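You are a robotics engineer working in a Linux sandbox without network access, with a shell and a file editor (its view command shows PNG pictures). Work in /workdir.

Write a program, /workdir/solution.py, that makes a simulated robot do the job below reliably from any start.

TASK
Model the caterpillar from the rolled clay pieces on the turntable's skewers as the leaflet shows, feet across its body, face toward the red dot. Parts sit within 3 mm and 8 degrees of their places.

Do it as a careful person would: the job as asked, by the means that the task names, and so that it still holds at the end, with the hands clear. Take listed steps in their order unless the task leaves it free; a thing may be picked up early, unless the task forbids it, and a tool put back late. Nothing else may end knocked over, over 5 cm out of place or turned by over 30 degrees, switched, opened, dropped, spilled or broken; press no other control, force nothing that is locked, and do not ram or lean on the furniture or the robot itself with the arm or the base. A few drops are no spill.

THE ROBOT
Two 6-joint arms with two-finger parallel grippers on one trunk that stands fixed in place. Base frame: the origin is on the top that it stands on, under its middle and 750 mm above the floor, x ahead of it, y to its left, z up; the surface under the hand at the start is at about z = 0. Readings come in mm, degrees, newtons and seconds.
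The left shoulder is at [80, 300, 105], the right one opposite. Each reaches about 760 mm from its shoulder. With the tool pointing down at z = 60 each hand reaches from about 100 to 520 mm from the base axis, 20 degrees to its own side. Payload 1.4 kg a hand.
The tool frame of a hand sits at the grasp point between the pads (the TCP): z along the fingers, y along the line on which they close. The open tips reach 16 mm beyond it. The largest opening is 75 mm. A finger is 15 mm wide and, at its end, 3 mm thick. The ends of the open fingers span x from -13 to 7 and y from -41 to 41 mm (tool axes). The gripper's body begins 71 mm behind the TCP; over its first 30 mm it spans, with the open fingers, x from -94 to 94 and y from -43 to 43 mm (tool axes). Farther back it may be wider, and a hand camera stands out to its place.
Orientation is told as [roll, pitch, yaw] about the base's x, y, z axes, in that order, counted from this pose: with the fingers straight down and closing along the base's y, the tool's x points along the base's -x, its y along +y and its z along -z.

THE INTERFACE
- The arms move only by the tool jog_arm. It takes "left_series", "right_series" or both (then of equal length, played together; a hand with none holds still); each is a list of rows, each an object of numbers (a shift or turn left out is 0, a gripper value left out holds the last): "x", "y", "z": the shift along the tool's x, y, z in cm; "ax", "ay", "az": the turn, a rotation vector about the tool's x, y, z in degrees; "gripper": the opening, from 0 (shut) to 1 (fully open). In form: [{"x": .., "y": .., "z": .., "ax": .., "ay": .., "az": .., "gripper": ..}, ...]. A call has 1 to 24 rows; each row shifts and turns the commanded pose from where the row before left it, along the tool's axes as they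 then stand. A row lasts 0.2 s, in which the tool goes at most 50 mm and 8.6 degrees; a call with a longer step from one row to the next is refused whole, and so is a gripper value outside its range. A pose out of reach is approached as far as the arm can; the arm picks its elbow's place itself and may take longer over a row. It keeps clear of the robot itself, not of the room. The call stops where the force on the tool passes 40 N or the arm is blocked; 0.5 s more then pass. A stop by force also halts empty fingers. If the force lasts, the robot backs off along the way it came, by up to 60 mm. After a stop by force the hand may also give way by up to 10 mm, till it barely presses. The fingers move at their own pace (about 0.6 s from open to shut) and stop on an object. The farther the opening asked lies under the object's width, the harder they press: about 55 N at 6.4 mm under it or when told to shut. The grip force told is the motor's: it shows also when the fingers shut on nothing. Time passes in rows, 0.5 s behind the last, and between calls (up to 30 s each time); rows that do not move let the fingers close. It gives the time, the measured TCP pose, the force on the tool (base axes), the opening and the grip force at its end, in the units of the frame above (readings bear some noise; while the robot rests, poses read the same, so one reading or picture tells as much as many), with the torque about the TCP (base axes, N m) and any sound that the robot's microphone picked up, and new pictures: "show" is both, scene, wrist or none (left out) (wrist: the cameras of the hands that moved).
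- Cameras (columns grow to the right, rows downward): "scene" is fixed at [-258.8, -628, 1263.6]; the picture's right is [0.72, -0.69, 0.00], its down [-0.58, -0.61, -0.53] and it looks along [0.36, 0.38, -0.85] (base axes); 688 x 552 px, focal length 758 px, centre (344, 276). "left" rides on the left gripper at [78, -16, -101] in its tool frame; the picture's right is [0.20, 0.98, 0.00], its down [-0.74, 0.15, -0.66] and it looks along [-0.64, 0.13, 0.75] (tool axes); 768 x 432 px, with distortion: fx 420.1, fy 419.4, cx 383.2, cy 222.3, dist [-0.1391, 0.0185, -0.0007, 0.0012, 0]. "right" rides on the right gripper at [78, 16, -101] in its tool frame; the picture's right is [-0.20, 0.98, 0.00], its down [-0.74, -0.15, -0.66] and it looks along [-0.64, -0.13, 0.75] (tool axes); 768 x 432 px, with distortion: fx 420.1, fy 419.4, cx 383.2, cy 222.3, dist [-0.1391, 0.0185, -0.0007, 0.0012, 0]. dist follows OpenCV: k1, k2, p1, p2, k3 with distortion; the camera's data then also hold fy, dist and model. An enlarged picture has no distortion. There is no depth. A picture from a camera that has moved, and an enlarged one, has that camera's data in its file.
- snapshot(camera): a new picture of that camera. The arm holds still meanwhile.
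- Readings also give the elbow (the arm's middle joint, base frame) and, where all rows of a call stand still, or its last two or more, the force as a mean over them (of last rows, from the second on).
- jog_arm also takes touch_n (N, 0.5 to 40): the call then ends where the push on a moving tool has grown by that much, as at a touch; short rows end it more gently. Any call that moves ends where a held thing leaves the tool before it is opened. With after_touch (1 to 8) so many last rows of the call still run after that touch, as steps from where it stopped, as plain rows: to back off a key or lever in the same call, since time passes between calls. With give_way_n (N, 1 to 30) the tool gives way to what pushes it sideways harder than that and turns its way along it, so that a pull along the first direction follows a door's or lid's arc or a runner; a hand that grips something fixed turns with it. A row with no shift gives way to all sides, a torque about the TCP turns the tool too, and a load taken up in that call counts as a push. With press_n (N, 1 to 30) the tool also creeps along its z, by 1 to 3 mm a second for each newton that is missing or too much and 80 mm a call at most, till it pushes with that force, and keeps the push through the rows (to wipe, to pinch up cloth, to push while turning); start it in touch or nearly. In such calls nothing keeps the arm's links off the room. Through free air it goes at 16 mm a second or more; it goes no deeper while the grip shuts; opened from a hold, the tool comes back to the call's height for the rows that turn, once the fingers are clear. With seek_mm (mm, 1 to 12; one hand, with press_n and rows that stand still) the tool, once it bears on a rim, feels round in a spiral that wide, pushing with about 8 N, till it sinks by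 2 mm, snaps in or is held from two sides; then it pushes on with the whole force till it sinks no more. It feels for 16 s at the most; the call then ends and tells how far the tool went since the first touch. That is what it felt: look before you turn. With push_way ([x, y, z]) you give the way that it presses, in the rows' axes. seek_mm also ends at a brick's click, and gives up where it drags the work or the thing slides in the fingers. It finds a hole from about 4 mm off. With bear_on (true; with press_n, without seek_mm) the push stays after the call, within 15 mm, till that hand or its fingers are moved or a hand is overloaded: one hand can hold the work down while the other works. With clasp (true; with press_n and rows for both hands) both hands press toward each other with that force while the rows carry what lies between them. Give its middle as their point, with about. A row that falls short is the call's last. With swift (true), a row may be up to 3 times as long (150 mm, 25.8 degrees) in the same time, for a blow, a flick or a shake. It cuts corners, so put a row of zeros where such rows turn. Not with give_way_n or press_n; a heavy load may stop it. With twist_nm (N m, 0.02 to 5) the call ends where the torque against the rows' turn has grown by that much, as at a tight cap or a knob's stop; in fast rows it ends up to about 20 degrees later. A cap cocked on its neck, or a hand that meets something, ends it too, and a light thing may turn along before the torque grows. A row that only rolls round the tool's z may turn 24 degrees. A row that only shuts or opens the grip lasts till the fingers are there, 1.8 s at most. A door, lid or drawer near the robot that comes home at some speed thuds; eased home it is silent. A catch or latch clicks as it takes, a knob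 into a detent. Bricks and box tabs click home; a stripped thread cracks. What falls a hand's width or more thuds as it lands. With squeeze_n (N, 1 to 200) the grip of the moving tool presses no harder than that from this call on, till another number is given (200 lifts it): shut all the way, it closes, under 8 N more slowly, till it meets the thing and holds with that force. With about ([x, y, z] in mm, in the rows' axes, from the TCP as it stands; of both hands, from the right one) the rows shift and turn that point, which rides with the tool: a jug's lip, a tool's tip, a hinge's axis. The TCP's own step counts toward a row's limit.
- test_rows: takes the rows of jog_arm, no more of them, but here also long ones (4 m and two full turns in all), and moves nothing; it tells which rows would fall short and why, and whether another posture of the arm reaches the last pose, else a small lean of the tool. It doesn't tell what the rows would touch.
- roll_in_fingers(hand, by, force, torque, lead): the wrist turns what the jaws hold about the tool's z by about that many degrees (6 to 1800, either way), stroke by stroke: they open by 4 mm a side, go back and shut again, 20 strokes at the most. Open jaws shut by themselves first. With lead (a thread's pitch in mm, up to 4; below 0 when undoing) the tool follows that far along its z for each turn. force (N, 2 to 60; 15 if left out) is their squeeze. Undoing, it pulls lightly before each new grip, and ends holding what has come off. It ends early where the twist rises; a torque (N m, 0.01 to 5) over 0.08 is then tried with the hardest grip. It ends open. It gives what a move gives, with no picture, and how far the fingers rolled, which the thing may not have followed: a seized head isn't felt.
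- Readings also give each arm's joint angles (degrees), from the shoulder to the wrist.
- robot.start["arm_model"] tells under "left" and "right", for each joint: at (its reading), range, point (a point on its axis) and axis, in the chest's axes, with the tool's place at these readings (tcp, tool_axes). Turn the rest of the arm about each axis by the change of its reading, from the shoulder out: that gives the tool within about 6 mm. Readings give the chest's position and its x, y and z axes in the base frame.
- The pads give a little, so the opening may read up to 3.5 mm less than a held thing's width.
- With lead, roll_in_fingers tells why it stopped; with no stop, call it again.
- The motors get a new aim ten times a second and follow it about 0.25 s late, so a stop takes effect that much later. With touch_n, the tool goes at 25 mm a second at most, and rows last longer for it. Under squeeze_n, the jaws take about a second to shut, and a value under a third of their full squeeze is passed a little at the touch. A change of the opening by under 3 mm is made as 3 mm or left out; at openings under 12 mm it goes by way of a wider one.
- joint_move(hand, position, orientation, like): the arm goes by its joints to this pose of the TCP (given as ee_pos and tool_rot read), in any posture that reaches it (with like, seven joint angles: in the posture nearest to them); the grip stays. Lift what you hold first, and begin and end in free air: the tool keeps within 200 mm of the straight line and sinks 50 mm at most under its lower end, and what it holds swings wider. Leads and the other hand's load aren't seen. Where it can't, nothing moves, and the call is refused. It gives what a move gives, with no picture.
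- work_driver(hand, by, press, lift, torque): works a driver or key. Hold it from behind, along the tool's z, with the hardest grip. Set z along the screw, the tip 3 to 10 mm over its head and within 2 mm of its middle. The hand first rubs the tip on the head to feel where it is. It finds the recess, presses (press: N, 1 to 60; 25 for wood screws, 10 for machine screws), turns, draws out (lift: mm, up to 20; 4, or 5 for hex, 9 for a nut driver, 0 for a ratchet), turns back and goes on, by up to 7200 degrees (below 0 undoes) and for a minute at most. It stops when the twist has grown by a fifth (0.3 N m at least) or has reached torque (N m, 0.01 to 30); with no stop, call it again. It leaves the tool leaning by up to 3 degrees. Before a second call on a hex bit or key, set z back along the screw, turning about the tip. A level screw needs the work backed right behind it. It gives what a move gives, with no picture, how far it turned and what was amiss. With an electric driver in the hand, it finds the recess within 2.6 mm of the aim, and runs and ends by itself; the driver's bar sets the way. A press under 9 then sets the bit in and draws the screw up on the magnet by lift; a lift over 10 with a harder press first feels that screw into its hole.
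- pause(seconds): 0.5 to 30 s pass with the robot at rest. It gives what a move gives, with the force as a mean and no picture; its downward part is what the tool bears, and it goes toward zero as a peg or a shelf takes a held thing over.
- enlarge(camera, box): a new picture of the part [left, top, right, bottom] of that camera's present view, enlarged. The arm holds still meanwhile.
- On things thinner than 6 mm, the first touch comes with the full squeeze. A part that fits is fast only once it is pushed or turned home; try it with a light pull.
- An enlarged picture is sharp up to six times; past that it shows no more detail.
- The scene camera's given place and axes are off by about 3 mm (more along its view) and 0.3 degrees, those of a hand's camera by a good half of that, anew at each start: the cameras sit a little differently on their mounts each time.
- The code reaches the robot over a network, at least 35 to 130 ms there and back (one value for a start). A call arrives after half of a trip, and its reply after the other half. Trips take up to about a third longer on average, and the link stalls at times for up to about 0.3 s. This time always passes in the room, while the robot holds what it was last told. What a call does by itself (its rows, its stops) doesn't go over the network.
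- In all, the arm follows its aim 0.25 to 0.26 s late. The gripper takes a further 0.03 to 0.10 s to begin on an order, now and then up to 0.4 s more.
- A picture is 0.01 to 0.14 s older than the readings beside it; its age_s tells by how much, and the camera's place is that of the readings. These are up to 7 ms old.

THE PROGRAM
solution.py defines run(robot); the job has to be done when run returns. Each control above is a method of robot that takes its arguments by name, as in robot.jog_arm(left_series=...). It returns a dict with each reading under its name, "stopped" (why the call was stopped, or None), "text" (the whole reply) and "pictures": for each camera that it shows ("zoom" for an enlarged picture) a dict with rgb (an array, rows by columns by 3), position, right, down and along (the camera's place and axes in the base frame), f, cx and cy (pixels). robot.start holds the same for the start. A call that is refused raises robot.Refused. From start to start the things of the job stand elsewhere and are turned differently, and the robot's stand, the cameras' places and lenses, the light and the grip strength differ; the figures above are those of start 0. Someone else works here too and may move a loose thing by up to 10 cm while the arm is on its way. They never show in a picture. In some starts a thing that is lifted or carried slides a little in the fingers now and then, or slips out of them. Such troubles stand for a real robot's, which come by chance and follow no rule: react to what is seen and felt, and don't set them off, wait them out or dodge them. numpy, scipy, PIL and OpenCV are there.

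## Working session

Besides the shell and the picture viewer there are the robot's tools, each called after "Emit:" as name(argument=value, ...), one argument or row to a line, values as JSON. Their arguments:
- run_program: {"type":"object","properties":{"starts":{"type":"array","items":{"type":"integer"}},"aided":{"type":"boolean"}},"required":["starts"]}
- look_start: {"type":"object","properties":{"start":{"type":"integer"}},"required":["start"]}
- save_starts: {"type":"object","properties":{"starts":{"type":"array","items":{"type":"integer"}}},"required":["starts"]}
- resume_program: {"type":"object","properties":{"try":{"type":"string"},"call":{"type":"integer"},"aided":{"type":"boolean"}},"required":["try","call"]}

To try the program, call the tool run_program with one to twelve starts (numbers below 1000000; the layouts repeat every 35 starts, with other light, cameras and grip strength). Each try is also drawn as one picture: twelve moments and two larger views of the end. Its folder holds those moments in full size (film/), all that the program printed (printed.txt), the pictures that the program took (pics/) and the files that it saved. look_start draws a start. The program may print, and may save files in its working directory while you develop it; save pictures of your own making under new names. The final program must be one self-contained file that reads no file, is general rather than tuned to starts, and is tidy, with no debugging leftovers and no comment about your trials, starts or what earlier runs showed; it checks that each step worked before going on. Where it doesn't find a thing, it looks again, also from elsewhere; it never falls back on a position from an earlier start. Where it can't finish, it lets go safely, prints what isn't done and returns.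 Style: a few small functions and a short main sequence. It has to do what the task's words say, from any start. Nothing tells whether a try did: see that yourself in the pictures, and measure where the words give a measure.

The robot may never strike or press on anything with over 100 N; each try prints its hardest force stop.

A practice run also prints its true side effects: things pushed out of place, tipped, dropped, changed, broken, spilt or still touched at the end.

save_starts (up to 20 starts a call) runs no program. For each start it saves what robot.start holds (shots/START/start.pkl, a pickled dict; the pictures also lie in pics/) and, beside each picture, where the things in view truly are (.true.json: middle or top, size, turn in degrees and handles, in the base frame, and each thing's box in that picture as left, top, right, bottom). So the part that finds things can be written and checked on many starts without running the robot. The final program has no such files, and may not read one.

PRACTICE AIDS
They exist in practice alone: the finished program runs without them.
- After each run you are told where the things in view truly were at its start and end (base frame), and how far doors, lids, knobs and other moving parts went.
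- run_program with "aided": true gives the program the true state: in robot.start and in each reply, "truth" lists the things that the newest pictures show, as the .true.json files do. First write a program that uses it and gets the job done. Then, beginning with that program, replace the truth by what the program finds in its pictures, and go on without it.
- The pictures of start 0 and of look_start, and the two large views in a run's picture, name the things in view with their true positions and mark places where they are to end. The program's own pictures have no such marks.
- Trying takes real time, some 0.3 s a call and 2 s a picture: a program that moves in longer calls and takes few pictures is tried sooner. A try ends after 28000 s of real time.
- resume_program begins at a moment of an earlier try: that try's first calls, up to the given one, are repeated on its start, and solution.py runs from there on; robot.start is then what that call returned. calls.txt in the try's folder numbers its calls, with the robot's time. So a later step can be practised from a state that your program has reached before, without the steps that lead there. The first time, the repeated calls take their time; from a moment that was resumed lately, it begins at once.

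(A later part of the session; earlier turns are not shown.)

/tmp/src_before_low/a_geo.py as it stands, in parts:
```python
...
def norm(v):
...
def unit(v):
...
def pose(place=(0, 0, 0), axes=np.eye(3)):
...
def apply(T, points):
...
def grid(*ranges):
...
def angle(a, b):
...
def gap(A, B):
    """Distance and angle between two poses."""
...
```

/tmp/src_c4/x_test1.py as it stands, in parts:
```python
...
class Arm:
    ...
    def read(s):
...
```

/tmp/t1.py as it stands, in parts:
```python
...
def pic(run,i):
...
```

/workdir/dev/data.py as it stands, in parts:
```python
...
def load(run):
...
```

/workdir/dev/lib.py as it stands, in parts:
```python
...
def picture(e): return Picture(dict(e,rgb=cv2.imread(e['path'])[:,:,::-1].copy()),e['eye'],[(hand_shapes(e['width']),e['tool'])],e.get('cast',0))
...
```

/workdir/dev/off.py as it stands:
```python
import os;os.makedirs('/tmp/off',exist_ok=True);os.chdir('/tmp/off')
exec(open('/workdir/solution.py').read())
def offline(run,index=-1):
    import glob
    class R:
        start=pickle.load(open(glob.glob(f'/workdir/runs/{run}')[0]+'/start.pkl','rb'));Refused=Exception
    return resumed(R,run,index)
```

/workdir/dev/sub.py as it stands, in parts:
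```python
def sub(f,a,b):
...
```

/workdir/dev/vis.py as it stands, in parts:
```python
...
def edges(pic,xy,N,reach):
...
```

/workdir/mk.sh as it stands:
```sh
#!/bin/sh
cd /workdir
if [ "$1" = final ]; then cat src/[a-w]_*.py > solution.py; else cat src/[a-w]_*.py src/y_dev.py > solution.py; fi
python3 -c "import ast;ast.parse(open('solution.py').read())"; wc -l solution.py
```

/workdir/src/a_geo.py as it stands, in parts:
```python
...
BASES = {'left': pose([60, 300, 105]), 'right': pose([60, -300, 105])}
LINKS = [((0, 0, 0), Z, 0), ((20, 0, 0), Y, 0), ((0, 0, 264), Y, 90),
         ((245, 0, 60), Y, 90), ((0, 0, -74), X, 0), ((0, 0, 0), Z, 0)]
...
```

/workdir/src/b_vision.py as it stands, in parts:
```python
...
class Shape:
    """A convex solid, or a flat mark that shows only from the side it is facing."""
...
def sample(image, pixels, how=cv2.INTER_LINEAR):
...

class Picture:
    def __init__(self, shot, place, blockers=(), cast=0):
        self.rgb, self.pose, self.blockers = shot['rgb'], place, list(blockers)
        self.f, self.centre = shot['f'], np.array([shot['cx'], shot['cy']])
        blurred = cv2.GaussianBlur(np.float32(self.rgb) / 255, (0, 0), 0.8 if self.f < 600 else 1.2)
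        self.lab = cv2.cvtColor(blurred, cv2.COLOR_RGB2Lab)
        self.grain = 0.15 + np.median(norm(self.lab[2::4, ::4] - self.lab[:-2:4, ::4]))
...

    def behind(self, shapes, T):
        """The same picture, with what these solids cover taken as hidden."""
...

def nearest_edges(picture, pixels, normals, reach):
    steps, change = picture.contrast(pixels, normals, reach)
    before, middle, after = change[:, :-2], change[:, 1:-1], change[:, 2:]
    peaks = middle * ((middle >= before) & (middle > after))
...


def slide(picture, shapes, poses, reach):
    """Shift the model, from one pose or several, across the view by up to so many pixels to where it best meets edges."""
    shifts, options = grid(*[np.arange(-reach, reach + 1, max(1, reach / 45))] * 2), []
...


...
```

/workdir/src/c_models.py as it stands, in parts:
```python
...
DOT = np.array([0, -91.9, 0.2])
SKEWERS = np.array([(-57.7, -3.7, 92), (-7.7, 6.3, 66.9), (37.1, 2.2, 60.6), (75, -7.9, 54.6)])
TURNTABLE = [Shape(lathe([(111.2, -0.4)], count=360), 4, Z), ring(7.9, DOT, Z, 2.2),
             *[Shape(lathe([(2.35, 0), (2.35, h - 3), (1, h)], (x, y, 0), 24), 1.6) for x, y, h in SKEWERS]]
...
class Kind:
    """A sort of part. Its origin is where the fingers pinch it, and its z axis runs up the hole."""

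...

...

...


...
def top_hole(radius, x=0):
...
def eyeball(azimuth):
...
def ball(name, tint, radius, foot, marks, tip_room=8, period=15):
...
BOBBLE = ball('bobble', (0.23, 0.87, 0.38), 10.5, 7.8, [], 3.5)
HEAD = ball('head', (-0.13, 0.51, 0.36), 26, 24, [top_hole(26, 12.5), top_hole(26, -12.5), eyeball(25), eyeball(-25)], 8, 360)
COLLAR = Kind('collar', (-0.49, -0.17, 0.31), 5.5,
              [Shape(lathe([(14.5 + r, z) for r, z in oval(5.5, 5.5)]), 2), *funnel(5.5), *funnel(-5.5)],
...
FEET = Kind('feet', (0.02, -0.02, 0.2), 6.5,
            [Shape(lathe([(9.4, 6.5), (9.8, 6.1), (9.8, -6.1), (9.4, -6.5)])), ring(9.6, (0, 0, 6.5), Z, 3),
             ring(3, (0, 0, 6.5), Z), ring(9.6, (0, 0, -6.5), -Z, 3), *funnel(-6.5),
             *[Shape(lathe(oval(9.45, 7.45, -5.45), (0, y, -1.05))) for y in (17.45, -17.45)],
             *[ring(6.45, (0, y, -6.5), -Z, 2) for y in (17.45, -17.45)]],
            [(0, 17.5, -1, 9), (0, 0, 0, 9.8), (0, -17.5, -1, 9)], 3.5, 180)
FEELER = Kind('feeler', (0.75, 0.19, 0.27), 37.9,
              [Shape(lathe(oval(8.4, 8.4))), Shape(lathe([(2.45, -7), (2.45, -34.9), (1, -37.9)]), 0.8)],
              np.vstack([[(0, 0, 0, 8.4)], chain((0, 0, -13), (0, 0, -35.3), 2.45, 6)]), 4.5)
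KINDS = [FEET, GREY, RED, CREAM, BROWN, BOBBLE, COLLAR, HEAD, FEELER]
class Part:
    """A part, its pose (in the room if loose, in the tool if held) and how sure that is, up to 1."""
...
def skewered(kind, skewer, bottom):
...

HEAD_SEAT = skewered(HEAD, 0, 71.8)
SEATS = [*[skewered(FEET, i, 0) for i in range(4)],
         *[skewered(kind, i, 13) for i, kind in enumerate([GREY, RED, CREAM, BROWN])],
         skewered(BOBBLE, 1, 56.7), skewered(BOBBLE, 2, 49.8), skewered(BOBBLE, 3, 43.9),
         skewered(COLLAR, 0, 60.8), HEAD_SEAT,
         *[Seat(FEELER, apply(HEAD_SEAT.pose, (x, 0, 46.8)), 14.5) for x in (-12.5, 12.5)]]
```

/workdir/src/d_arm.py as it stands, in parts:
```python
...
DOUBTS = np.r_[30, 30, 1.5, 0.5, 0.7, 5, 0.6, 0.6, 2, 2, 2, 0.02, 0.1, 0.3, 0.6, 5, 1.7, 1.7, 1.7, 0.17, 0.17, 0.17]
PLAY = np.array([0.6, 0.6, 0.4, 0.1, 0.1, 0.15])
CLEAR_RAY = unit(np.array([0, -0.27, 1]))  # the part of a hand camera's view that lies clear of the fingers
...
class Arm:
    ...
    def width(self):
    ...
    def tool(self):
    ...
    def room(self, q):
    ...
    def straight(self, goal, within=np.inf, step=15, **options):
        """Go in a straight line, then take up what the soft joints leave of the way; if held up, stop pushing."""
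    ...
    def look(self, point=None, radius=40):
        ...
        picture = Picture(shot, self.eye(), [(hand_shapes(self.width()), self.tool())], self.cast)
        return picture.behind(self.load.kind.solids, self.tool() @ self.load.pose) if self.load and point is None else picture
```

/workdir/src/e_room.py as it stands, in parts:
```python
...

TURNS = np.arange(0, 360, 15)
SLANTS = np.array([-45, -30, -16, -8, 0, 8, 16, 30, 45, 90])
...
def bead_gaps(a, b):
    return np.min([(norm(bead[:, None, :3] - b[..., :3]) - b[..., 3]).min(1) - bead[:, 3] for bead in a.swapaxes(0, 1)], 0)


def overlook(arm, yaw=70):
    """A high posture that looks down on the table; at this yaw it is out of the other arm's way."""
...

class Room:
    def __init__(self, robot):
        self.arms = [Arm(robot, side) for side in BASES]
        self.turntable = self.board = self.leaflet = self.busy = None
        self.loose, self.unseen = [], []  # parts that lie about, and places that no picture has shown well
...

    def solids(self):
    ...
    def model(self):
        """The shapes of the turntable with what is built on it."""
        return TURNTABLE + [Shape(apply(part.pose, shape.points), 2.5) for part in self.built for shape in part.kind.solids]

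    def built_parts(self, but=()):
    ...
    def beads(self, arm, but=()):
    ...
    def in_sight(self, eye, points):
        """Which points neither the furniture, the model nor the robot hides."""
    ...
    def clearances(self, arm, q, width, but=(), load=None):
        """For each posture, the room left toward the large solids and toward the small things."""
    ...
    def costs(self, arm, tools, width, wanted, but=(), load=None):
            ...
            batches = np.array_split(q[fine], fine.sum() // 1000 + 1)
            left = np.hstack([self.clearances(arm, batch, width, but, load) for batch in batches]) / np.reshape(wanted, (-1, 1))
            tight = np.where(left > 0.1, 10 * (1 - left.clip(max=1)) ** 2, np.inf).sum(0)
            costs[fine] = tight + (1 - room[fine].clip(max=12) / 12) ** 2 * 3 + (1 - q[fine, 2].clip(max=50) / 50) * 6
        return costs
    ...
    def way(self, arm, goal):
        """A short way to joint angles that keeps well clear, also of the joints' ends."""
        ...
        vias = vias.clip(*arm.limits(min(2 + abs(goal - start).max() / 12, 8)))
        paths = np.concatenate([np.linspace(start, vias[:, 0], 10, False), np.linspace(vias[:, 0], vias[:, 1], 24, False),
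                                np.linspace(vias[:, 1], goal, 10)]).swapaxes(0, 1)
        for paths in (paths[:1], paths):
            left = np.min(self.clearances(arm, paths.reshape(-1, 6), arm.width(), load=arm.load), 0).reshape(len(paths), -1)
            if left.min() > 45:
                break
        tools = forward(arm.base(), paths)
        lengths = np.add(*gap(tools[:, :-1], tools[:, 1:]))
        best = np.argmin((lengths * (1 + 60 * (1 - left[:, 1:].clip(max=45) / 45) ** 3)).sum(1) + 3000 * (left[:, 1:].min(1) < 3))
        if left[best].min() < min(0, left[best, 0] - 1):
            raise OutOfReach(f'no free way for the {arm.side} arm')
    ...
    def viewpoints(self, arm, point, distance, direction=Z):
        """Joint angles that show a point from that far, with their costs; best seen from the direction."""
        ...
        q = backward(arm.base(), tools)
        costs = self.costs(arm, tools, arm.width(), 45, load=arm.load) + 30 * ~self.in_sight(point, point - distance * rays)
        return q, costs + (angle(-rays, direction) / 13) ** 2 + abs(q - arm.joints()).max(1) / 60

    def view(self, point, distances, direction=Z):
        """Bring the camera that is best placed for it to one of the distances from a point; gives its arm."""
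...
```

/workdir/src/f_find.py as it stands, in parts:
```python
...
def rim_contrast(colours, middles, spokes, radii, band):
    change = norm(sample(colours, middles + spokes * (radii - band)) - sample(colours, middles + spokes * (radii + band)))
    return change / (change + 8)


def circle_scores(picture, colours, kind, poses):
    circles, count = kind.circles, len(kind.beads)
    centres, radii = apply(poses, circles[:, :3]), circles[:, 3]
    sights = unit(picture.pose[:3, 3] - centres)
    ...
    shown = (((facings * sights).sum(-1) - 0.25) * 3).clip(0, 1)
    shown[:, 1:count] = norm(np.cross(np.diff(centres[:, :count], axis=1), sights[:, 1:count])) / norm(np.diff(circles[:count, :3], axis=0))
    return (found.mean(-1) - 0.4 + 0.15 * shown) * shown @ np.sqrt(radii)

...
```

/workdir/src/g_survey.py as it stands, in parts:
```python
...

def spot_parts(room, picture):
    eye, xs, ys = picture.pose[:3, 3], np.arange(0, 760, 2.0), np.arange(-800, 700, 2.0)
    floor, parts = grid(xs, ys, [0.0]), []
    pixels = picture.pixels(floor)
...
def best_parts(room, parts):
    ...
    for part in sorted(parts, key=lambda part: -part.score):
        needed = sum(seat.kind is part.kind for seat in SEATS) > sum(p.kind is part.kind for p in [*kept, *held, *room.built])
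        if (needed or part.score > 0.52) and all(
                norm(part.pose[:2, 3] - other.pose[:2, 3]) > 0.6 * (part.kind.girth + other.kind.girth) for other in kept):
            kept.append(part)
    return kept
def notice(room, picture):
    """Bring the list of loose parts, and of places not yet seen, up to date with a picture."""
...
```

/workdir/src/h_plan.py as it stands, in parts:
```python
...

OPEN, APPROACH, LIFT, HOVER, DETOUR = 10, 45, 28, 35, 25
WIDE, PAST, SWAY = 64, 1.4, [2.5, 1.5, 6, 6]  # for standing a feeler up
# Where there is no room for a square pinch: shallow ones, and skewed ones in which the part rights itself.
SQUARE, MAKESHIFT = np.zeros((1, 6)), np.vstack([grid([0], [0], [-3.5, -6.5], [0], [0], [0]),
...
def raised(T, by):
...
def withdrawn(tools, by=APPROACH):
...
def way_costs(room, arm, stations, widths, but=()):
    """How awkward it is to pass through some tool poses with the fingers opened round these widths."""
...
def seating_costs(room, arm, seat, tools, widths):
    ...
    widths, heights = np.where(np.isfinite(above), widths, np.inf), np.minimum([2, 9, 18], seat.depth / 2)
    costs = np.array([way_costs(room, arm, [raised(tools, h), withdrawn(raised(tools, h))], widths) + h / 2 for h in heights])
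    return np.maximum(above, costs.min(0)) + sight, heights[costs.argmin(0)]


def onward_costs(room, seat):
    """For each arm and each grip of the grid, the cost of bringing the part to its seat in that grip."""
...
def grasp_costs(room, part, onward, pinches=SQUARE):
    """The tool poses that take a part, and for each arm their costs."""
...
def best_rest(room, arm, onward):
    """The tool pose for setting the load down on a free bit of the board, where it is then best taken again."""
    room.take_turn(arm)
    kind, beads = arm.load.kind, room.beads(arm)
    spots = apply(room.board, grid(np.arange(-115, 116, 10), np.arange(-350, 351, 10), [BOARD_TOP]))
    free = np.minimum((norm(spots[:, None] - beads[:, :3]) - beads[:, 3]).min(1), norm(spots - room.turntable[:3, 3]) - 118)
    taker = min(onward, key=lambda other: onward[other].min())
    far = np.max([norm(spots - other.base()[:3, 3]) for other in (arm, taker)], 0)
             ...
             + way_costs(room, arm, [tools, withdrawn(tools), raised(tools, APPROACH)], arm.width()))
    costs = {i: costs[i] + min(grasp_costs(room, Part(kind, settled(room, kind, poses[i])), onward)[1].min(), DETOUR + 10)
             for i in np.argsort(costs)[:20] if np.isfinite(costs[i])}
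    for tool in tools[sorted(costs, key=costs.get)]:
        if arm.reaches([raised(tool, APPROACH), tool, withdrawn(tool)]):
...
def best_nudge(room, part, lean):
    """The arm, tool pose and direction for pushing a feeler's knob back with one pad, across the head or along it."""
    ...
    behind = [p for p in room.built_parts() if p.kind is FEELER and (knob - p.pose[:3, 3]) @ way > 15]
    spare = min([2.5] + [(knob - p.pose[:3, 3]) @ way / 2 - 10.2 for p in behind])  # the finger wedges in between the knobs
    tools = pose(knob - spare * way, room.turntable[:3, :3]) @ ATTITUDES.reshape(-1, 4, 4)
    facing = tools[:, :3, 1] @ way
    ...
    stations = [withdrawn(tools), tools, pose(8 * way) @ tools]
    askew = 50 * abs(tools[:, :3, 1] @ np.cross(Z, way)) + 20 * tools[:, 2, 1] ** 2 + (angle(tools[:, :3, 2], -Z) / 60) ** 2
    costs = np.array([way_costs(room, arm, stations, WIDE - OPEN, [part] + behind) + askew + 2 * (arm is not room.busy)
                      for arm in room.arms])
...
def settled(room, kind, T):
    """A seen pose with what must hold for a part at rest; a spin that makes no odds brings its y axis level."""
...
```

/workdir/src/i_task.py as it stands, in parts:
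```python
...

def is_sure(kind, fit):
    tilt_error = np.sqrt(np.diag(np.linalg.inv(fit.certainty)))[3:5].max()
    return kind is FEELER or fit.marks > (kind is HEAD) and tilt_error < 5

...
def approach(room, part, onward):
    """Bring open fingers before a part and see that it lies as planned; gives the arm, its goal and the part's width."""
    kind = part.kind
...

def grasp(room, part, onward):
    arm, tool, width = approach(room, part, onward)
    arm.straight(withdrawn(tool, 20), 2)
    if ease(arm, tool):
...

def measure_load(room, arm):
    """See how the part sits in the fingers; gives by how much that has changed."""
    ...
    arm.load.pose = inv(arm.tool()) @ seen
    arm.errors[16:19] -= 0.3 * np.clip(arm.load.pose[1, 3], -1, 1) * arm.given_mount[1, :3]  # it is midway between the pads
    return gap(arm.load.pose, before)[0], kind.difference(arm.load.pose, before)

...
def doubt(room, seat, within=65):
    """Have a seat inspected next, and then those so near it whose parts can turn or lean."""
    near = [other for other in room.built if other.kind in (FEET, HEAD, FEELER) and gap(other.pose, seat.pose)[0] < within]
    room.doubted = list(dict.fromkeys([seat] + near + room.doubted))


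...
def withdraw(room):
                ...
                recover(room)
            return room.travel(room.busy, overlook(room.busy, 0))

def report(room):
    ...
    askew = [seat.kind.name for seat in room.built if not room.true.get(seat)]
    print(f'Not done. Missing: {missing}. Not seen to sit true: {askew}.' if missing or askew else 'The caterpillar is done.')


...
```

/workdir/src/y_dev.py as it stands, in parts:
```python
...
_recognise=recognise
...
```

```bash
cd /workdir && rm -rf /tmp/src_before_tidy && cp -r src /tmp/src_before_tidy && python3 - <<'E'
exec(open('dev/sub.py').read())
sub('a_geo.py',"LINKS = [((0, 0, 0), Z, 0)","# For each joint: its offset from the one before, its axis and its reading when straight.\nLINKS = [((0, 0, 0), Z, 0)")
sub('b_vision.py',"Shift the model, from one pose or several, across the view by up to so many pixels to where it best meets edges.","Shift the model, from one pose or several, by up to so many pixels to where it best meets edges.")
sub('b_vision.py',"""class Picture:
    def""","""class Picture:
    \"\"\"A camera's picture, with the camera's pose and the solids that block its view.\"\"\"

    def""")
sub('b_vision.py',"""def nearest_edges(picture, pixels, normals, reach):
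""","""def nearest_edges(picture, pixels, normals, reach):
    \"\"\"The edge points that lie within reach of some pixels along their normals, and how sharp they are.\"\"\"
""")
sub('c_models.py',"""HEAD = ball('head', (-0.13, 0.51, 0.36), 26, 24, [top_hole(26, 12.5), top_hole(26, -12.5), eyeball(25), eyeball(-25)], 8, 360)""",
"""HEAD = ball('head', (-0.13, 0.51, 0.36), 26, 24,
            [top_hole(26, 12.5), top_hole(26, -12.5), eyeball(25), eyeball(-25)], period=360)""")
sub('c_models.py','''    """A sort of part. Its origin is where the fingers pinch it, and its z axis runs up the hole."""''',
'''    """A sort of part. Its origin is where the fingers pinch it, and its z axis runs up the hole. Its underside is
    `foot` below the origin, the fingertips go `tip_room` past it, and a spin by `period` makes no odds."""''')
sub('c_models.py',"SKEWERS = np.array([(-57.7, -3.7, 92), (-7.7, 6.3, 66.9), (37.1, 2.2, 60.6), (75, -7.9, 54.6)])","SKEWERS = np.array([(-57.7, -3.7, 92), (-7.7, 6.3, 66.9), (37.1, 2.2, 60.6), (75, -7.9, 54.6)])  # their tips")
sub('c_models.py',"HEAD_SEAT = skewered(","# The leaflet's steps, in their order.\nHEAD_SEAT = skewered(")
sub('d_arm.py',"""        return picture.behind(self.load.kind.solids, self.tool() @ self.load.pose) if self.load and point is None else picture
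""","""        if self.load and point is None:
            return picture.behind(self.load.kind.solids, self.tool() @ self.load.pose)
        return picture
""")
sub('d_arm.py',"PLAY = np.array([0.6, 0.6, 0.4, 0.1, 0.1, 0.15])","PLAY = np.array([0.6, 0.6, 0.4, 0.1, 0.1, 0.15])  # what these errors leave unexplained in a view")
sub('e_room.py',"""    return np.min([(norm(bead[:, None, :3] - b[..., :3]) - b[..., 3]).min(1) - bead[:, 3] for bead in a.swapaxes(0, 1)], 0)""",
"""    return np.min([(norm(bead[:, None, :3] - b[..., :3]) - b[..., 3]).min(1) - bead[:, 3]
                   for bead in a.swapaxes(0, 1)], 0)""")
sub('e_room.py',"""        return TURNTABLE + [Shape(apply(part.pose, shape.points), 2.5) for part in self.built for shape in part.kind.solids]""",
"""        return TURNTABLE + [Shape(apply(seat.pose, shape.points), 2.5)
                            for seat in self.built for shape in seat.kind.solids]""")
sub('e_room.py',"""            left = np.hstack([self.clearances(arm, batch, width, but, load) for batch in batches]) / np.reshape(wanted, (-1, 1))
""","""            left = np.hstack([self.clearances(arm, batch, width, but, load) for batch in batches])
            left = left / np.reshape(wanted, (-1, 1))
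""")
sub('e_room.py',"""        paths = np.concatenate([np.linspace(start, vias[:, 0], 10, False), np.linspace(vias[:, 0], vias[:, 1], 24, False),
""","""        paths = np.concatenate([np.linspace(start, vias[:, 0], 10, False),
                                np.linspace(vias[:, 0], vias[:, 1], 24, False),
""")
sub('e_room.py',"""            left = np.min(self.clearances(arm, paths.reshape(-1, 6), arm.width(), load=arm.load), 0).reshape(len(paths), -1)
""","""            left = np.min(self.clearances(arm, paths.reshape(-1, 6), arm.width(), load=arm.load), 0)
            left = left.reshape(len(paths), -1)
""")
sub('e_room.py',"""        lengths = np.add(*gap(tools[:, :-1], tools[:, 1:]))
        best = np.argmin((lengths * (1 + 60 * (1 - left[:, 1:].clip(max=45) / 45) ** 3)).sum(1) + 3000 * (left[:, 1:].min(1) < 3))
""","""        lengths, rates = np.add(*gap(tools[:, :-1], tools[:, 1:])), 1 + 60 * (1 - left[:, 1:].clip(max=45) / 45) ** 3
        best = np.argmin((lengths * rates).sum(1) + 3000 * (left[:, 1:].min(1) < 3))
""")
sub('e_room.py',"""        costs = self.costs(arm, tools, arm.width(), 45, load=arm.load) + 30 * ~self.in_sight(point, point - distance * rays)
""","""        blocked = ~self.in_sight(point, point - distance * rays)
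        costs = self.costs(arm, tools, arm.width(), 45, load=arm.load) + 30 * blocked
""")
sub('e_room.py',"""class Room:
    def""","""class Room:
    \"\"\"What is known of the table and the work so far. One arm is busy at a time, while the other stands aside.\"\"\"

    def""")
sub('e_room.py',"TURNS = np.arange(0, 360, 15)","# The grid of tool attitudes from which views and grips are chosen.\nTURNS = np.arange(0, 360, 15)")
sub('f_find.py',"""    change = norm(sample(colours, middles + spokes * (radii - band)) - sample(colours, middles + spokes * (radii + band)))
""","""    inside, outside = (sample(colours, middles + spokes * (radii + side * band)) for side in (-1, 1))
    change = norm(inside - outside)
""")
sub('f_find.py',"""    shown[:, 1:count] = norm(np.cross(np.diff(centres[:, :count], axis=1), sights[:, 1:count])) / norm(np.diff(circles[:count, :3], axis=0))
""","""    shown[:, 1:count] = norm(np.cross(unit(np.diff(centres[:, :count], axis=1)), sights[:, 1:count]))
""")
sub('f_find.py',"""def circle_scores(picture, colours, kind, poses):
""","""def circle_scores(picture, colours, kind, poses):
    \"\"\"How well the rims of a part's beads and marks meet edges, at each of many poses.\"\"\"
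""")
sub('g_survey.py',"""        needed = sum(seat.kind is part.kind for seat in SEATS) > sum(p.kind is part.kind for p in [*kept, *held, *room.built])
        if (needed or part.score > 0.52) and all(
                norm(part.pose[:2, 3] - other.pose[:2, 3]) > 0.6 * (part.kind.girth + other.kind.girth) for other in kept):
""","""        needed, had = (sum(p.kind is part.kind for p in some) for some in (SEATS, [*kept, *held, *room.built]))
        apart = all(norm(part.pose[:2, 3] - p.pose[:2, 3]) > 0.6 * (part.kind.girth + p.kind.girth) for p in kept)
        if apart and (had < needed or part.score > 0.52):
""")
sub('g_survey.py',"""def spot_parts(room, picture):
""","""def spot_parts(room, picture):
    \"\"\"The loose parts that seem to show in a picture.\"\"\"
""")
sub('h_plan.py',"""    costs = np.array([way_costs(room, arm, [raised(tools, h), withdrawn(raised(tools, h))], widths) + h / 2 for h in heights])
""","""    costs = np.array([way_costs(room, arm, [raised(tools, h), withdrawn(raised(tools, h))], widths) + h / 2
                      for h in heights])
""")
sub('h_plan.py',"""    free = np.minimum((norm(spots[:, None] - beads[:, :3]) - beads[:, 3]).min(1), norm(spots - room.turntable[:3, 3]) - 118)
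""","""    beads = np.vstack([beads, [*room.turntable[:3, 3], 118]])
    free = (norm(spots[:, None] - beads[:, :3]) - beads[:, 3]).min(1)
""")
sub('h_plan.py',"""    kind, beads = arm.load.kind, room.beads(arm)
""","""    kind, beads = arm.load.kind, np.vstack([room.beads(arm), [*room.turntable[:3, 3], 118]])
""")
sub('h_plan.py',"""    beads = np.vstack([beads, [*room.turntable[:3, 3], 118]])
    free""","    free")
sub('h_plan.py',"""    costs = {i: costs[i] + min(grasp_costs(room, Part(kind, settled(room, kind, poses[i])), onward)[1].min(), DETOUR + 10)
             for i in np.argsort(costs)[:20] if np.isfinite(costs[i])}
""","""    lying = {i: Part(kind, settled(room, kind, poses[i])) for i in np.argsort(costs)[:20] if np.isfinite(costs[i])}
    costs = {i: costs[i] + min(grasp_costs(room, part, onward)[1].min(), DETOUR + 10) for i, part in lying.items()}
""")
sub('h_plan.py',"""    spare = min([2.5] + [(knob - p.pose[:3, 3]) @ way / 2 - 10.2 for p in behind])  # the finger wedges in between the knobs
""","""    spare = min([2.5] + [(knob - p.pose[:3, 3]) @ way / 2 - 10.2 for p in behind])  # the finger goes between the knobs
""")
sub('h_plan.py',"""    askew = 50 * abs(tools[:, :3, 1] @ np.cross(Z, way)) + 20 * tools[:, 2, 1] ** 2 + (angle(tools[:, :3, 2], -Z) / 60) ** 2
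""","""    pads, fingers = tools[:, :3, 1], tools[:, :3, 2]
    askew = 50 * abs(pads @ np.cross(Z, way)) + 20 * (pads @ Z) ** 2 + (angle(fingers, -Z) / 60) ** 2
""")
sub('h_plan.py',"""OPEN, APPROACH, LIFT, HOVER, DETOUR = 10, 45, 28, 35, 25
WIDE, PAST, SWAY = 64, 1.4, [2.5, 1.5, 6, 6]  # for standing a feeler up
""","""OPEN, APPROACH = 10, 45  # how much wider than a part the fingers open, and from how far they come at it
LIFT, HOVER = 28, 35  # how high a part is carried over the table, and over a skewer's tip
DETOUR = 25  # the cost of setting a part down to take it anew
WIDE, PAST = 64, 1.4  # the opening for standing a feeler up, and how far past the vertical its knob is pushed
SWAY = [2.5, 1.5, 6, 6]  # how far a seated feeler may stray
""")
sub('i_task.py',"Bring open fingers before a part and see that it lies as planned; gives the arm, its goal and the part's width.","Bring open fingers before a part and see that it lies as planned; gives the arm, its goal and the width.")
sub('i_task.py',"""    arm.errors[16:19] -= 0.3 * np.clip(arm.load.pose[1, 3], -1, 1) * arm.given_mount[1, :3]  # it is midway between the pads
""","""    aside = np.clip(arm.load.pose[1, 3], -1, 1)  # it lies midway between the pads, so this is the camera's error
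    arm.errors[16:19] -= 0.3 * aside * arm.given_mount[1, :3]
""")
sub('i_task.py',"""    near = [other for other in room.built if other.kind in (FEET, HEAD, FEELER) and gap(other.pose, seat.pose)[0] < within]
""","""    near = [other for other in room.built
            if other.kind in (FEET, HEAD, FEELER) and gap(other.pose, seat.pose)[0] < within]
""")
sub('i_task.py',"""    print(f'Not done. Missing: {missing}. Not seen to sit true: {askew}.' if missing or askew else 'The caterpillar is done.')
""","""    if missing or askew:
        print(f'Not done. Missing: {missing}. Not seen to sit true: {askew}.')
    else:
        print('The caterpillar is done.')
""")
sub('i_task.py',"overlook(room.busy, 0))","overlook(room.busy))")
sub('i_task.py',"""def is_sure(kind, fit):
""","""def is_sure(kind, fit):
    \"\"\"Whether a fit tells which way the part lies.\"\"\"
""")
sub('i_task.py',"""def grasp(room, part, onward):
""","""def grasp(room, part, onward):
    \"\"\"Close the fingers on a part and check its width between them; gives the arm.\"\"\"
""")
E
./mk.sh final; awk 'length>120 {print FILENAME":"FNR": "$0}' solution.py; grep -n "start [0-9]\|trial\|dev\|debug\|print(" solution.py | cut -c1-140; python3 - <<'E'
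import ast,re
s=open('/workdir/solution.py').read();t=ast.parse(s)
names=[n.name for n in ast.walk(t) if isinstance(n,(ast.FunctionDef,ast.ClassDef))]+[x.id for n in t.body if isinstance(n,ast.Assign) for tg in n.targets for x in ast.walk(tg) if isinstance(x,ast.Name)]
print('unused',[n for n in names if len(re.findall(r'\b'+n+r'\b',s))<2])
print(sorted([(n.end_lineno-n.lineno+1,n.name) for n in ast.walk(t) if isinstance(n,ast.FunctionDef)])[-10:])
E
```

```text
1681 solution.py
1635:            print(f'{trouble}; looking again')
1652:            print(f'{trouble}; looking again')
1671:        print(f'Not done. Missing: {missing}. Not seen to sit true: {askew}.')
1673:        print('The caterpillar is done.')
unused ['run']
[(20, 'examine'), (20, 'locate'), (21, 'likely_poses'), (21, 'nudge'), (21, 'outline'), (21, 'thread_on'), (21, 'way'), (23, 'spot_parts'), (25, 'best_rest'), (27, 'recognise')]
```

```bash
cd /workdir && ./mk.sh && cat > /tmp/t10.py <<'E'
__name__='x'
exec(open('/tmp/t1.py').read())
K={k.name:k for k in KINDS};run='049_start85'
L=pickle.load(open(f'/workdir/runs/{run}/log.pkl','rb'));seen=set()
for i,e in enumerate(L):
    if e['tag']=='examine' and e['fits'] and e['fits'][0][0] not in seen:
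        name,guess,spread,T,q,m=e['fits'][0];seen.add(name);p,_=pic(run,i);f=_recognise(p,K[name],guess,spread);print(name,round(q,2),round(f.quality,2),np.round(gap(f.pose,T)[0],1))
i=[i for i,e in enumerate(L) if e['tag']=='measure_load'][0]
room=offline(run,i);arm=room.busy;e=L[i]
arm.reply=dict(arm.reply);arm.reading=lambda:e['reading'];arm.width=lambda:e['width'];arm.reaches=lambda t:True
print(best_rest(room,arm,onward_costs(room,SEATS[0]))[:3,3]);print(room.way(arm,overlook(arm)).shape,room.viewpoints(arm,room.turntable[:3,3],300)[1].min())
p,_=pic(run,25);room.unseen=grid([0],[0],[0]);notice(room,p);print(len(room.loose))
room=offline(run,len(L)-1);print(best_nudge(room,room.built_parts()[-1],np.array([3.,1,0]))[1][:3,3]);report(room)
E
python3 /tmp/t10.py; ./mk.sh final
```

```text
1787 solution.py
feet 0.94 0.93 0.0
grey ball 1.0 0.99 0.0
red ball 1.0 1.0 0.0
cream ball 1.0 1.0 0.0
brown ball 1.0 1.0 0.0
bobble 1.0 0.99 0.2
collar 0.97 0.96 0.0
head 0.94 0.95 0.0
feeler 1.0 1.0 0.5
[268.5  15.9  30.2]
(44, 6) 1.2040353790461773
14
[ 353.7 -126.   194.3]
The caterpillar is done.
1681 solution.py
```

Emit:
run_program(
  starts=[140,141,143,144,145,146],
)

```text
start 140: the program ran to its end; ended at 1141 s after 827 calls; force stops 0; side effects: none; picture: runs/050_start140/film.png
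truly, at the start (base frame, mm): modelling turntable middle [376.0, -156.0, 74.0], turned -90.0 degrees; pair of clay feet middle [429.0, 31.0, 17.0], turned -159.0 degrees; grey clay ball middle [372.0, 392.0, 25.0], turned 41.0 degrees; pair of clay feet middle [385.0, 104.0, 17.0], turned 25.0 degrees; red clay ball middle [286.0, 369.0, 23.0], turned 157.0 degrees; yellow clay bobble middle [441.0, -490.0, 19.0], turned 150.0 degrees; pair of clay feet middle [371.0, 176.0, 17.0], turned -155.0 degrees; yellow clay bobble middle [178.0, -441.0, 9.0], turned 116.0 degrees; pair of clay feet middle [207.0, 77.0, 17.0], turned 146.0 degrees; brown clay ball middle [208.0, 151.0, 25.0], turned 69.0 degrees; yellow clay bobble middle [236.0, -470.0, 19.0], turned -48.0 degrees; blue clay collar middle [266.0, -407.0, 16.0], turned 81.0 degrees; green clay head middle [321.0, -477.0, 35.0], turned -97.0 degrees; red clay feeler middle [466.0, -348.0, 16.0], turned 107.0 degrees; red clay feeler middle [226.0, -343.0, 16.0], turned 73.0 degrees; caterpillar ware board middle [356.0, -156.0, 12.0], turned -90.0 degrees
truly, at the end (base frame, mm): modelling turntable middle [376.0, -156.0, 74.0], turned -90.0 degrees; pair of clay feet middle [378.0, -193.0, 53.0], turned -90.0 degrees; grey clay ball middle [372.0, -97.0, 83.0], turned 119.0 degrees; pair of clay feet middle [368.0, -230.0, 53.0], turned 90.0 degrees; red clay ball middle [382.0, -148.0, 81.0], turned 178.0 degrees; yellow clay bobble middle [368.0, -231.0, 99.0], turned -42.0 degrees; pair of clay feet middle [372.0, -97.0, 53.0], turned 89.0 degrees; cream clay ball middle [378.0, -192.0, 78.0], turned 163.0 degrees; yellow clay bobble middle [382.0, -148.0, 112.0], turned 120.0 degrees; pair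 of clay feet middle [382.0, -148.0, 53.0], turned 90.0 degrees; brown clay ball middle [367.0, -230.0, 74.0], turned 8.0 degrees; yellow clay bobble middle [378.0, -193.0, 105.0], turned -89.0 degrees; blue clay collar middle [372.0, -97.0, 112.0], turned -162.0 degrees; green clay head middle [372.0, -98.0, 143.0], turned -91.0 degrees; red clay feeler middle [372.0, -109.0, 174.0], turned 178.0 degrees; red clay feeler middle [371.0, -85.0, 174.0], turned -13.0 degrees
The caterpillar is done.

start 141: the program ran to its end; ended at 1576 s after 1095 calls; force stops 0; side effects: none; picture: runs/050_start141/film.png
truly, at the start (base frame, mm): modelling turntable middle [365.0, -152.0, 74.0], turned -91.0 degrees; pair of clay feet middle [199.0, 211.0, 17.0], turned 172.0 degrees; grey clay ball middle [375.0, 184.0, 34.0], turned -153.0 degrees; red clay ball middle [481.0, 183.0, 32.0], turned 161.0 degrees; yellow clay bobble middle [191.0, -336.0, 19.0], turned -144.0 degrees; pair of clay feet middle [200.0, 9.0, 17.0], turned 128.0 degrees; cream clay ball middle [276.0, 372.0, 20.0], turned 36.0 degrees; yellow clay bobble middle [437.0, -427.0, 19.0], turned -114.0 degrees; pair of clay feet middle [371.0, 255.0, 14.0], turned 27.0 degrees; brown clay ball middle [132.0, 120.0, 16.0], turned -95.0 degrees; yellow clay bobble middle [389.0, -354.0, 19.0], turned 152.0 degrees; blue clay collar middle [177.0, -441.0, 14.0], turned 39.0 degrees; green clay head middle [262.0, -523.0, 35.0], turned 3.0 degrees; red clay feeler middle [207.0, -529.0, 16.0], turned 93.0 degrees; red clay feeler middle [405.0, -516.0, 16.0], turned -58.0 degrees; caterpillar ware board middle [345.0, -152.0, 12.0], turned -91.0 degrees
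truly, at the end (base frame, mm): modelling turntable middle [365.0, -152.0, 74.0], turned -91.0 degrees; pair of clay feet middle [356.0, -227.0, 53.0], turned 90.0 degrees; grey clay ball middle [362.0, -94.0, 83.0], turned 172.0 degrees; pair of clay feet middle [362.0, -93.0, 53.0], turned -92.0 degrees; red clay ball middle [372.0, -144.0, 81.0], turned -137.0 degrees; yellow clay bobble middle [366.0, -189.0, 105.0], turned -99.0 degrees; pair of clay feet middle [371.0, -144.0, 53.0], turned 89.0 degrees; cream clay ball middle [366.0, -189.0, 78.0], turned -45.0 degrees; pair of clay feet middle [367.0, -189.0, 53.0], turned -92.0 degrees; brown clay ball middle [356.0, -227.0, 74.0], turned -134.0 degrees; yellow clay bobble middle [357.0, -227.0, 99.0], turned -58.0 degrees; blue clay collar middle [362.0, -94.0, 112.0], turned 172.0 degrees; green clay head middle [362.0, -93.0, 143.0], turned -92.0 degrees; red clay feeler middle [363.0, -107.0, 174.0], turned 175.0 degrees; red clay feeler middle [362.0, -81.0, 174.0], turned -38.0 degrees
the head does not thread on; looking again
The caterpillar is done.

start 143: the program ran to its end; ended at 1338 s after 959 calls; force stops 0; side effects: none; picture: runs/050_start143/film.png
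truly, at the start (base frame, mm): modelling turntable middle [376.0, -256.0, 74.0], turned -90.0 degrees; pair of clay feet middle [360.0, 48.0, 17.0], turned 155.0 degrees; grey clay ball middle [306.0, 284.0, 25.0], turned 9.0 degrees; pair of clay feet middle [204.0, 140.0, 17.0], turned 118.0 degrees; red clay ball middle [481.0, 107.0, 32.0], turned 162.0 degrees; yellow clay bobble middle [319.0, -471.0, 19.0], turned -77.0 degrees; pair of clay feet middle [190.0, 39.0, 15.0], turned -78.0 degrees; cream clay ball middle [65.0, -48.0, 19.0], turned 60.0 degrees; yellow clay bobble middle [431.0, -558.0, 19.0], turned 177.0 degrees; pair of clay feet middle [283.0, -58.0, 17.0], turned 53.0 degrees; brown clay ball middle [507.0, 5.0, 25.0], turned 101.0 degrees; blue clay collar middle [197.0, -167.0, 16.0], turned -148.0 degrees; green clay head middle [120.0, -514.0, 24.0], turned 24.0 degrees; red clay feeler middle [387.0, -564.0, 16.0], turned 70.0 degrees; caterpillar ware board middle [356.0, -256.0, 12.0], turned -90.0 degrees; caterpillar leaflet middle [627.0, -249.0, 133.0], turned -90.0 degrees
truly, at the end (base frame, mm): modelling turntable middle [376.0, -256.0, 74.0], turned -90.0 degrees; pair of clay feet middle [382.0, -248.0, 53.0], turned -89.0 degrees; grey clay ball middle [372.0, -197.0, 83.0], turned 83.0 degrees; pair of clay feet middle [378.0, -293.0, 53.0], turned 91.0 degrees; red clay ball middle [382.0, -248.0, 81.0], turned 135.0 degrees; yellow clay bobble middle [378.0, -293.0, 105.0], turned 147.0 degrees; pair of clay feet middle [368.0, -331.0, 53.0], turned 92.0 degrees; cream clay ball middle [378.0, -292.0, 78.0], turned -55.0 degrees; yellow clay bobble middle [368.0, -331.0, 99.0], turned 102.0 degrees; pair of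 clay feet middle [372.0, -198.0, 53.0], turned -91.0 degrees; brown clay ball middle [368.0, -331.0, 74.0], turned -167.0 degrees; yellow clay bobble middle [382.0, -247.0, 112.0], turned -51.0 degrees; blue clay collar middle [371.0, -198.0, 112.0], turned -124.0 degrees; green clay head middle [371.0, -197.0, 143.0], turned -90.0 degrees; red clay feeler middle [371.0, -209.0, 174.0], turned 165.0 degrees; red clay feeler middle [372.0, -186.0, 174.0], turned 163.0 degrees
The caterpillar is done.

start 144: the program ran to its end; ended at 1859 s after 1341 calls; force stops 0; side effects: none; picture: runs/050_start144/film.png
truly, at the start (base frame, mm): modelling turntable middle [372.0, -39.0, 74.0], turned -90.0 degrees; pair of clay feet middle [164.0, 263.0, 7.0], turned -164.0 degrees; grey clay ball middle [480.0, 333.0, 34.0], turned -129.0 degrees; pair of clay feet middle [199.0, 208.0, 17.0], turned -69.0 degrees; red clay ball middle [355.0, 351.0, 32.0], turned 154.0 degrees; yellow clay bobble middle [164.0, -318.0, 9.0], turned 137.0 degrees; pair of clay feet middle [309.0, 122.0, 17.0], turned -113.0 degrees; cream clay ball middle [383.0, 183.0, 29.0], turned 158.0 degrees; yellow clay bobble middle [287.0, -280.0, 19.0], turned 59.0 degrees; pair of clay feet middle [220.0, 354.0, 17.0], turned 115.0 degrees; brown clay ball middle [371.0, 292.0, 25.0], turned -45.0 degrees; blue clay collar middle [300.0, -436.0, 16.0], turned 153.0 degrees; green clay head middle [431.0, -289.0, 35.0], turned 147.0 degrees; red clay feeler middle [185.0, -142.0, 23.0], turned 155.0 degrees; red clay feeler middle [242.0, -306.0, 16.0], turned -92.0 degrees; caterpillar ware board middle [352.0, -39.0, 12.0], turned -90.0 degrees
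truly, at the end (base frame, mm): modelling turntable middle [372.0, -39.0, 74.0], turned -90.0 degrees; pair of clay feet middle [364.0, -114.0, 53.0], turned -88.0 degrees; grey clay ball middle [368.0, 19.0, 83.0], turned -95.0 degrees; pair of clay feet middle [374.0, -76.0, 53.0], turned -90.0 degrees; red clay ball middle [378.0, -30.0, 81.0], turned 81.0 degrees; yellow clay bobble middle [378.0, -31.0, 112.0], turned -128.0 degrees; pair of clay feet middle [367.0, 19.0, 53.0], turned -89.0 degrees; cream clay ball middle [374.0, -75.0, 78.0], turned -120.0 degrees; yellow clay bobble middle [364.0, -114.0, 99.0], turned 42.0 degrees; pair of clay feet middle [378.0, -31.0, 53.0], turned -91.0 degrees; brown clay ball middle [364.0, -114.0, 74.0], turned -155.0 degrees; yellow clay bobble middle [374.0, -75.0, 105.0], turned 147.0 degrees; blue clay collar middle [368.0, 19.0, 112.0], turned 166.0 degrees; green clay head middle [368.0, 20.0, 143.0], turned -89.0 degrees; red clay feeler middle [369.0, 31.0, 174.0], turned 141.0 degrees; red clay feeler middle [369.0, 8.0, 174.0], turned 47.0 degrees
The caterpillar is done.

start 145: the program ran to its end; ended at 1388 s after 947 calls; force stops 0; side effects: none; picture: runs/050_start145/film.png
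truly, at the start (base frame, mm): modelling turntable middle [376.0, -56.0, 74.0], turned -90.0 degrees; pair of clay feet middle [285.0, 267.0, 17.0], turned -93.0 degrees; grey clay ball middle [201.0, 239.0, 34.0], turned -94.0 degrees; pair of clay feet middle [489.0, 287.0, 17.0], turned -16.0 degrees; red clay ball middle [66.0, 153.0, 23.0], turned 29.0 degrees; yellow clay bobble middle [379.0, -358.0, 19.0], turned 139.0 degrees; pair of clay feet middle [202.0, 340.0, 17.0], turned 162.0 degrees; cream clay ball middle [321.0, 209.0, 29.0], turned -54.0 degrees; yellow clay bobble middle [198.0, 3.0, 19.0], turned -60.0 degrees; pair of clay feet middle [411.0, 277.0, 17.0], turned 10.0 degrees; brown clay ball middle [434.0, 188.0, 25.0], turned 92.0 degrees; yellow clay bobble middle [404.0, -220.0, 19.0], turned -90.0 degrees; blue clay collar middle [363.0, -269.0, 16.0], turned 93.0 degrees; green clay head middle [424.0, -481.0, 25.0], turned 166.0 degrees; red clay feeler middle [245.0, -382.0, 16.0], turned 77.0 degrees; red clay feeler middle [480.0, -271.0, 16.0], turned 111.0 degrees
truly, at the end (base frame, mm): modelling turntable middle [376.0, -56.0, 74.0], turned -90.0 degrees; grey clay ball middle [371.0, 3.0, 83.0], turned 121.0 degrees; pair of clay feet middle [371.0, 2.0, 53.0], turned -85.0 degrees; red clay ball middle [382.0, -48.0, 81.0], turned -19.0 degrees; yellow clay bobble middle [382.0, -48.0, 112.0], turned 116.0 degrees; pair of clay feet middle [368.0, -131.0, 53.0], turned 89.0 degrees; pair of clay feet middle [382.0, -48.0, 53.0], turned 89.0 degrees; brown clay ball middle [368.0, -131.0, 74.0], turned 118.0 degrees; yellow clay bobble middle [368.0, -130.0, 99.0], turned 118.0 degrees; blue clay collar middle [371.0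, 2.0, 112.0], turned 65.0 degrees; green clay head middle [371.0, 3.0, 143.0], turned -90.0 degrees; red clay feeler middle [372.0, 15.0, 174.0], turned 165.0 degrees; red clay feeler middle [370.0, -9.0, 174.0], turned -167.0 degrees
the fingers missed the cream ball; looking again
The caterpillar is done.

start 146: the program ran to its end; ended at 1476 s after 1026 calls; force stops 0; side effects: none; picture: runs/050_start146/film.png
truly, at the start (base frame, mm): modelling turntable middle [376.0, -56.0, 74.0], turned -90.0 degrees; pair of clay feet middle [247.0, 226.0, 17.0], turned 61.0 degrees; grey clay ball middle [344.0, 222.0, 34.0], turned -166.0 degrees; pair of clay feet middle [499.0, 211.0, 17.0], turned 15.0 degrees; red clay ball middle [432.0, 310.0, 32.0], turned 17.0 degrees; yellow clay bobble middle [481.0, -261.0, 19.0], turned 134.0 degrees; pair of clay feet middle [181.0, 39.0, 12.0], turned 132.0 degrees; cream clay ball middle [207.0, 326.0, 29.0], turned 86.0 degrees; yellow clay bobble middle [426.0, -387.0, 19.0], turned -169.0 degrees; pair of clay feet middle [500.0, 303.0, 17.0], turned -159.0 degrees; brown clay ball middle [305.0, 381.0, 15.0], turned -64.0 degrees; yellow clay bobble middle [208.0, -272.0, 19.0], turned 87.0 degrees; blue clay collar middle [311.0, -434.0, 16.0], turned -169.0 degrees; green clay head middle [205.0, -353.0, 35.0], turned -131.0 degrees; red clay feeler middle [422.0, -350.0, 16.0], turned -110.0 degrees; red clay feeler middle [251.0, -330.0, 16.0], turned 90.0 degrees
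truly, at the end (base frame, mm): modelling turntable middle [376.0, -56.0, 74.0], turned -90.0 degrees; pair of clay feet middle [372.0, 1.0, 53.0], turned -90.0 degrees; grey clay ball middle [371.0, 3.0, 83.0], turned 70.0 degrees; pair of clay feet middle [378.0, -94.0, 53.0], turned -90.0 degrees; red clay ball middle [382.0, -49.0, 81.0], turned -85.0 degrees; yellow clay bobble middle [368.0, -131.0, 99.0], turned 146.0 degrees; pair of clay feet middle [367.0, -131.0, 53.0], turned 90.0 degrees; cream clay ball middle [378.0, -92.0, 78.0], turned 42.0 degrees; yellow clay bobble middle [378.0, -93.0, 105.0], turned -96.0 degrees; pair of clay feet middle [382.0, -48.0, 53.0], turned -89.0 degrees; brown clay ball middle [368.0, -131.0, 74.0], turned 52.0 degrees; yellow clay bobble middle [381.0, -48.0, 112.0], turned 100.0 degrees; green clay head middle [372.0, 2.0, 143.0], turned -91.0 degrees; red clay feeler middle [372.0, -9.0, 174.0], turned -163.0 degrees; red clay feeler middle [373.0, 14.0, 174.0], turned -76.0 degrees
the feet does not lie as it did; looking again
The caterpillar is done.
```

```bash
cd /workdir; ls runs/050_start145 runs/050_start145/film | head -40; ls runs/050_start145/pics | tail -n 6; cat > dev/end.py <<'E'
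import sys,glob,cv2,numpy as np
rows=[]
for run in sys.argv[1:]:
  for d in sorted(glob.glob(f'/workdir/runs/{run}')):
    P=sorted(glob.glob(d+'/pics/*.png')+glob.glob(d+'/pics/*.jpg'),key=lambda p:int(p.split('/')[-1].split('_')[0]))[-6:]
    ims=[cv2.resize(cv2.imread(p),(620,349),interpolation=cv2.INTER_AREA) for p in (P[0],P[-3],P[-1])]
    cv2.putText(ims[0],d.split('/')[-1],(5,20),0,.7,(0,255,255),2);rows.append(np.hstack(ims))
cv2.imwrite('/workdir/viz/m.png',np.vstack(rows))
E
python3 dev/end.py 050_start141 050_start145 050_start146
```

```text
runs/050_start145:
calls.txt
film
film.png
pics
printed.txt
solution.py

runs/050_start145/film:
00_0s.png
01_37s.png
02_98s.png
03_151s.png
04_223s.png
05_306s.png
06_482s.png
07_665s.png
08_824s.png
09_963s.png
10_1192s.png
11_1388s.png
996_zoom.json
996_zoom.png
997_zoom.json
997_zoom.png
998_zoom.json
998_zoom.png
```

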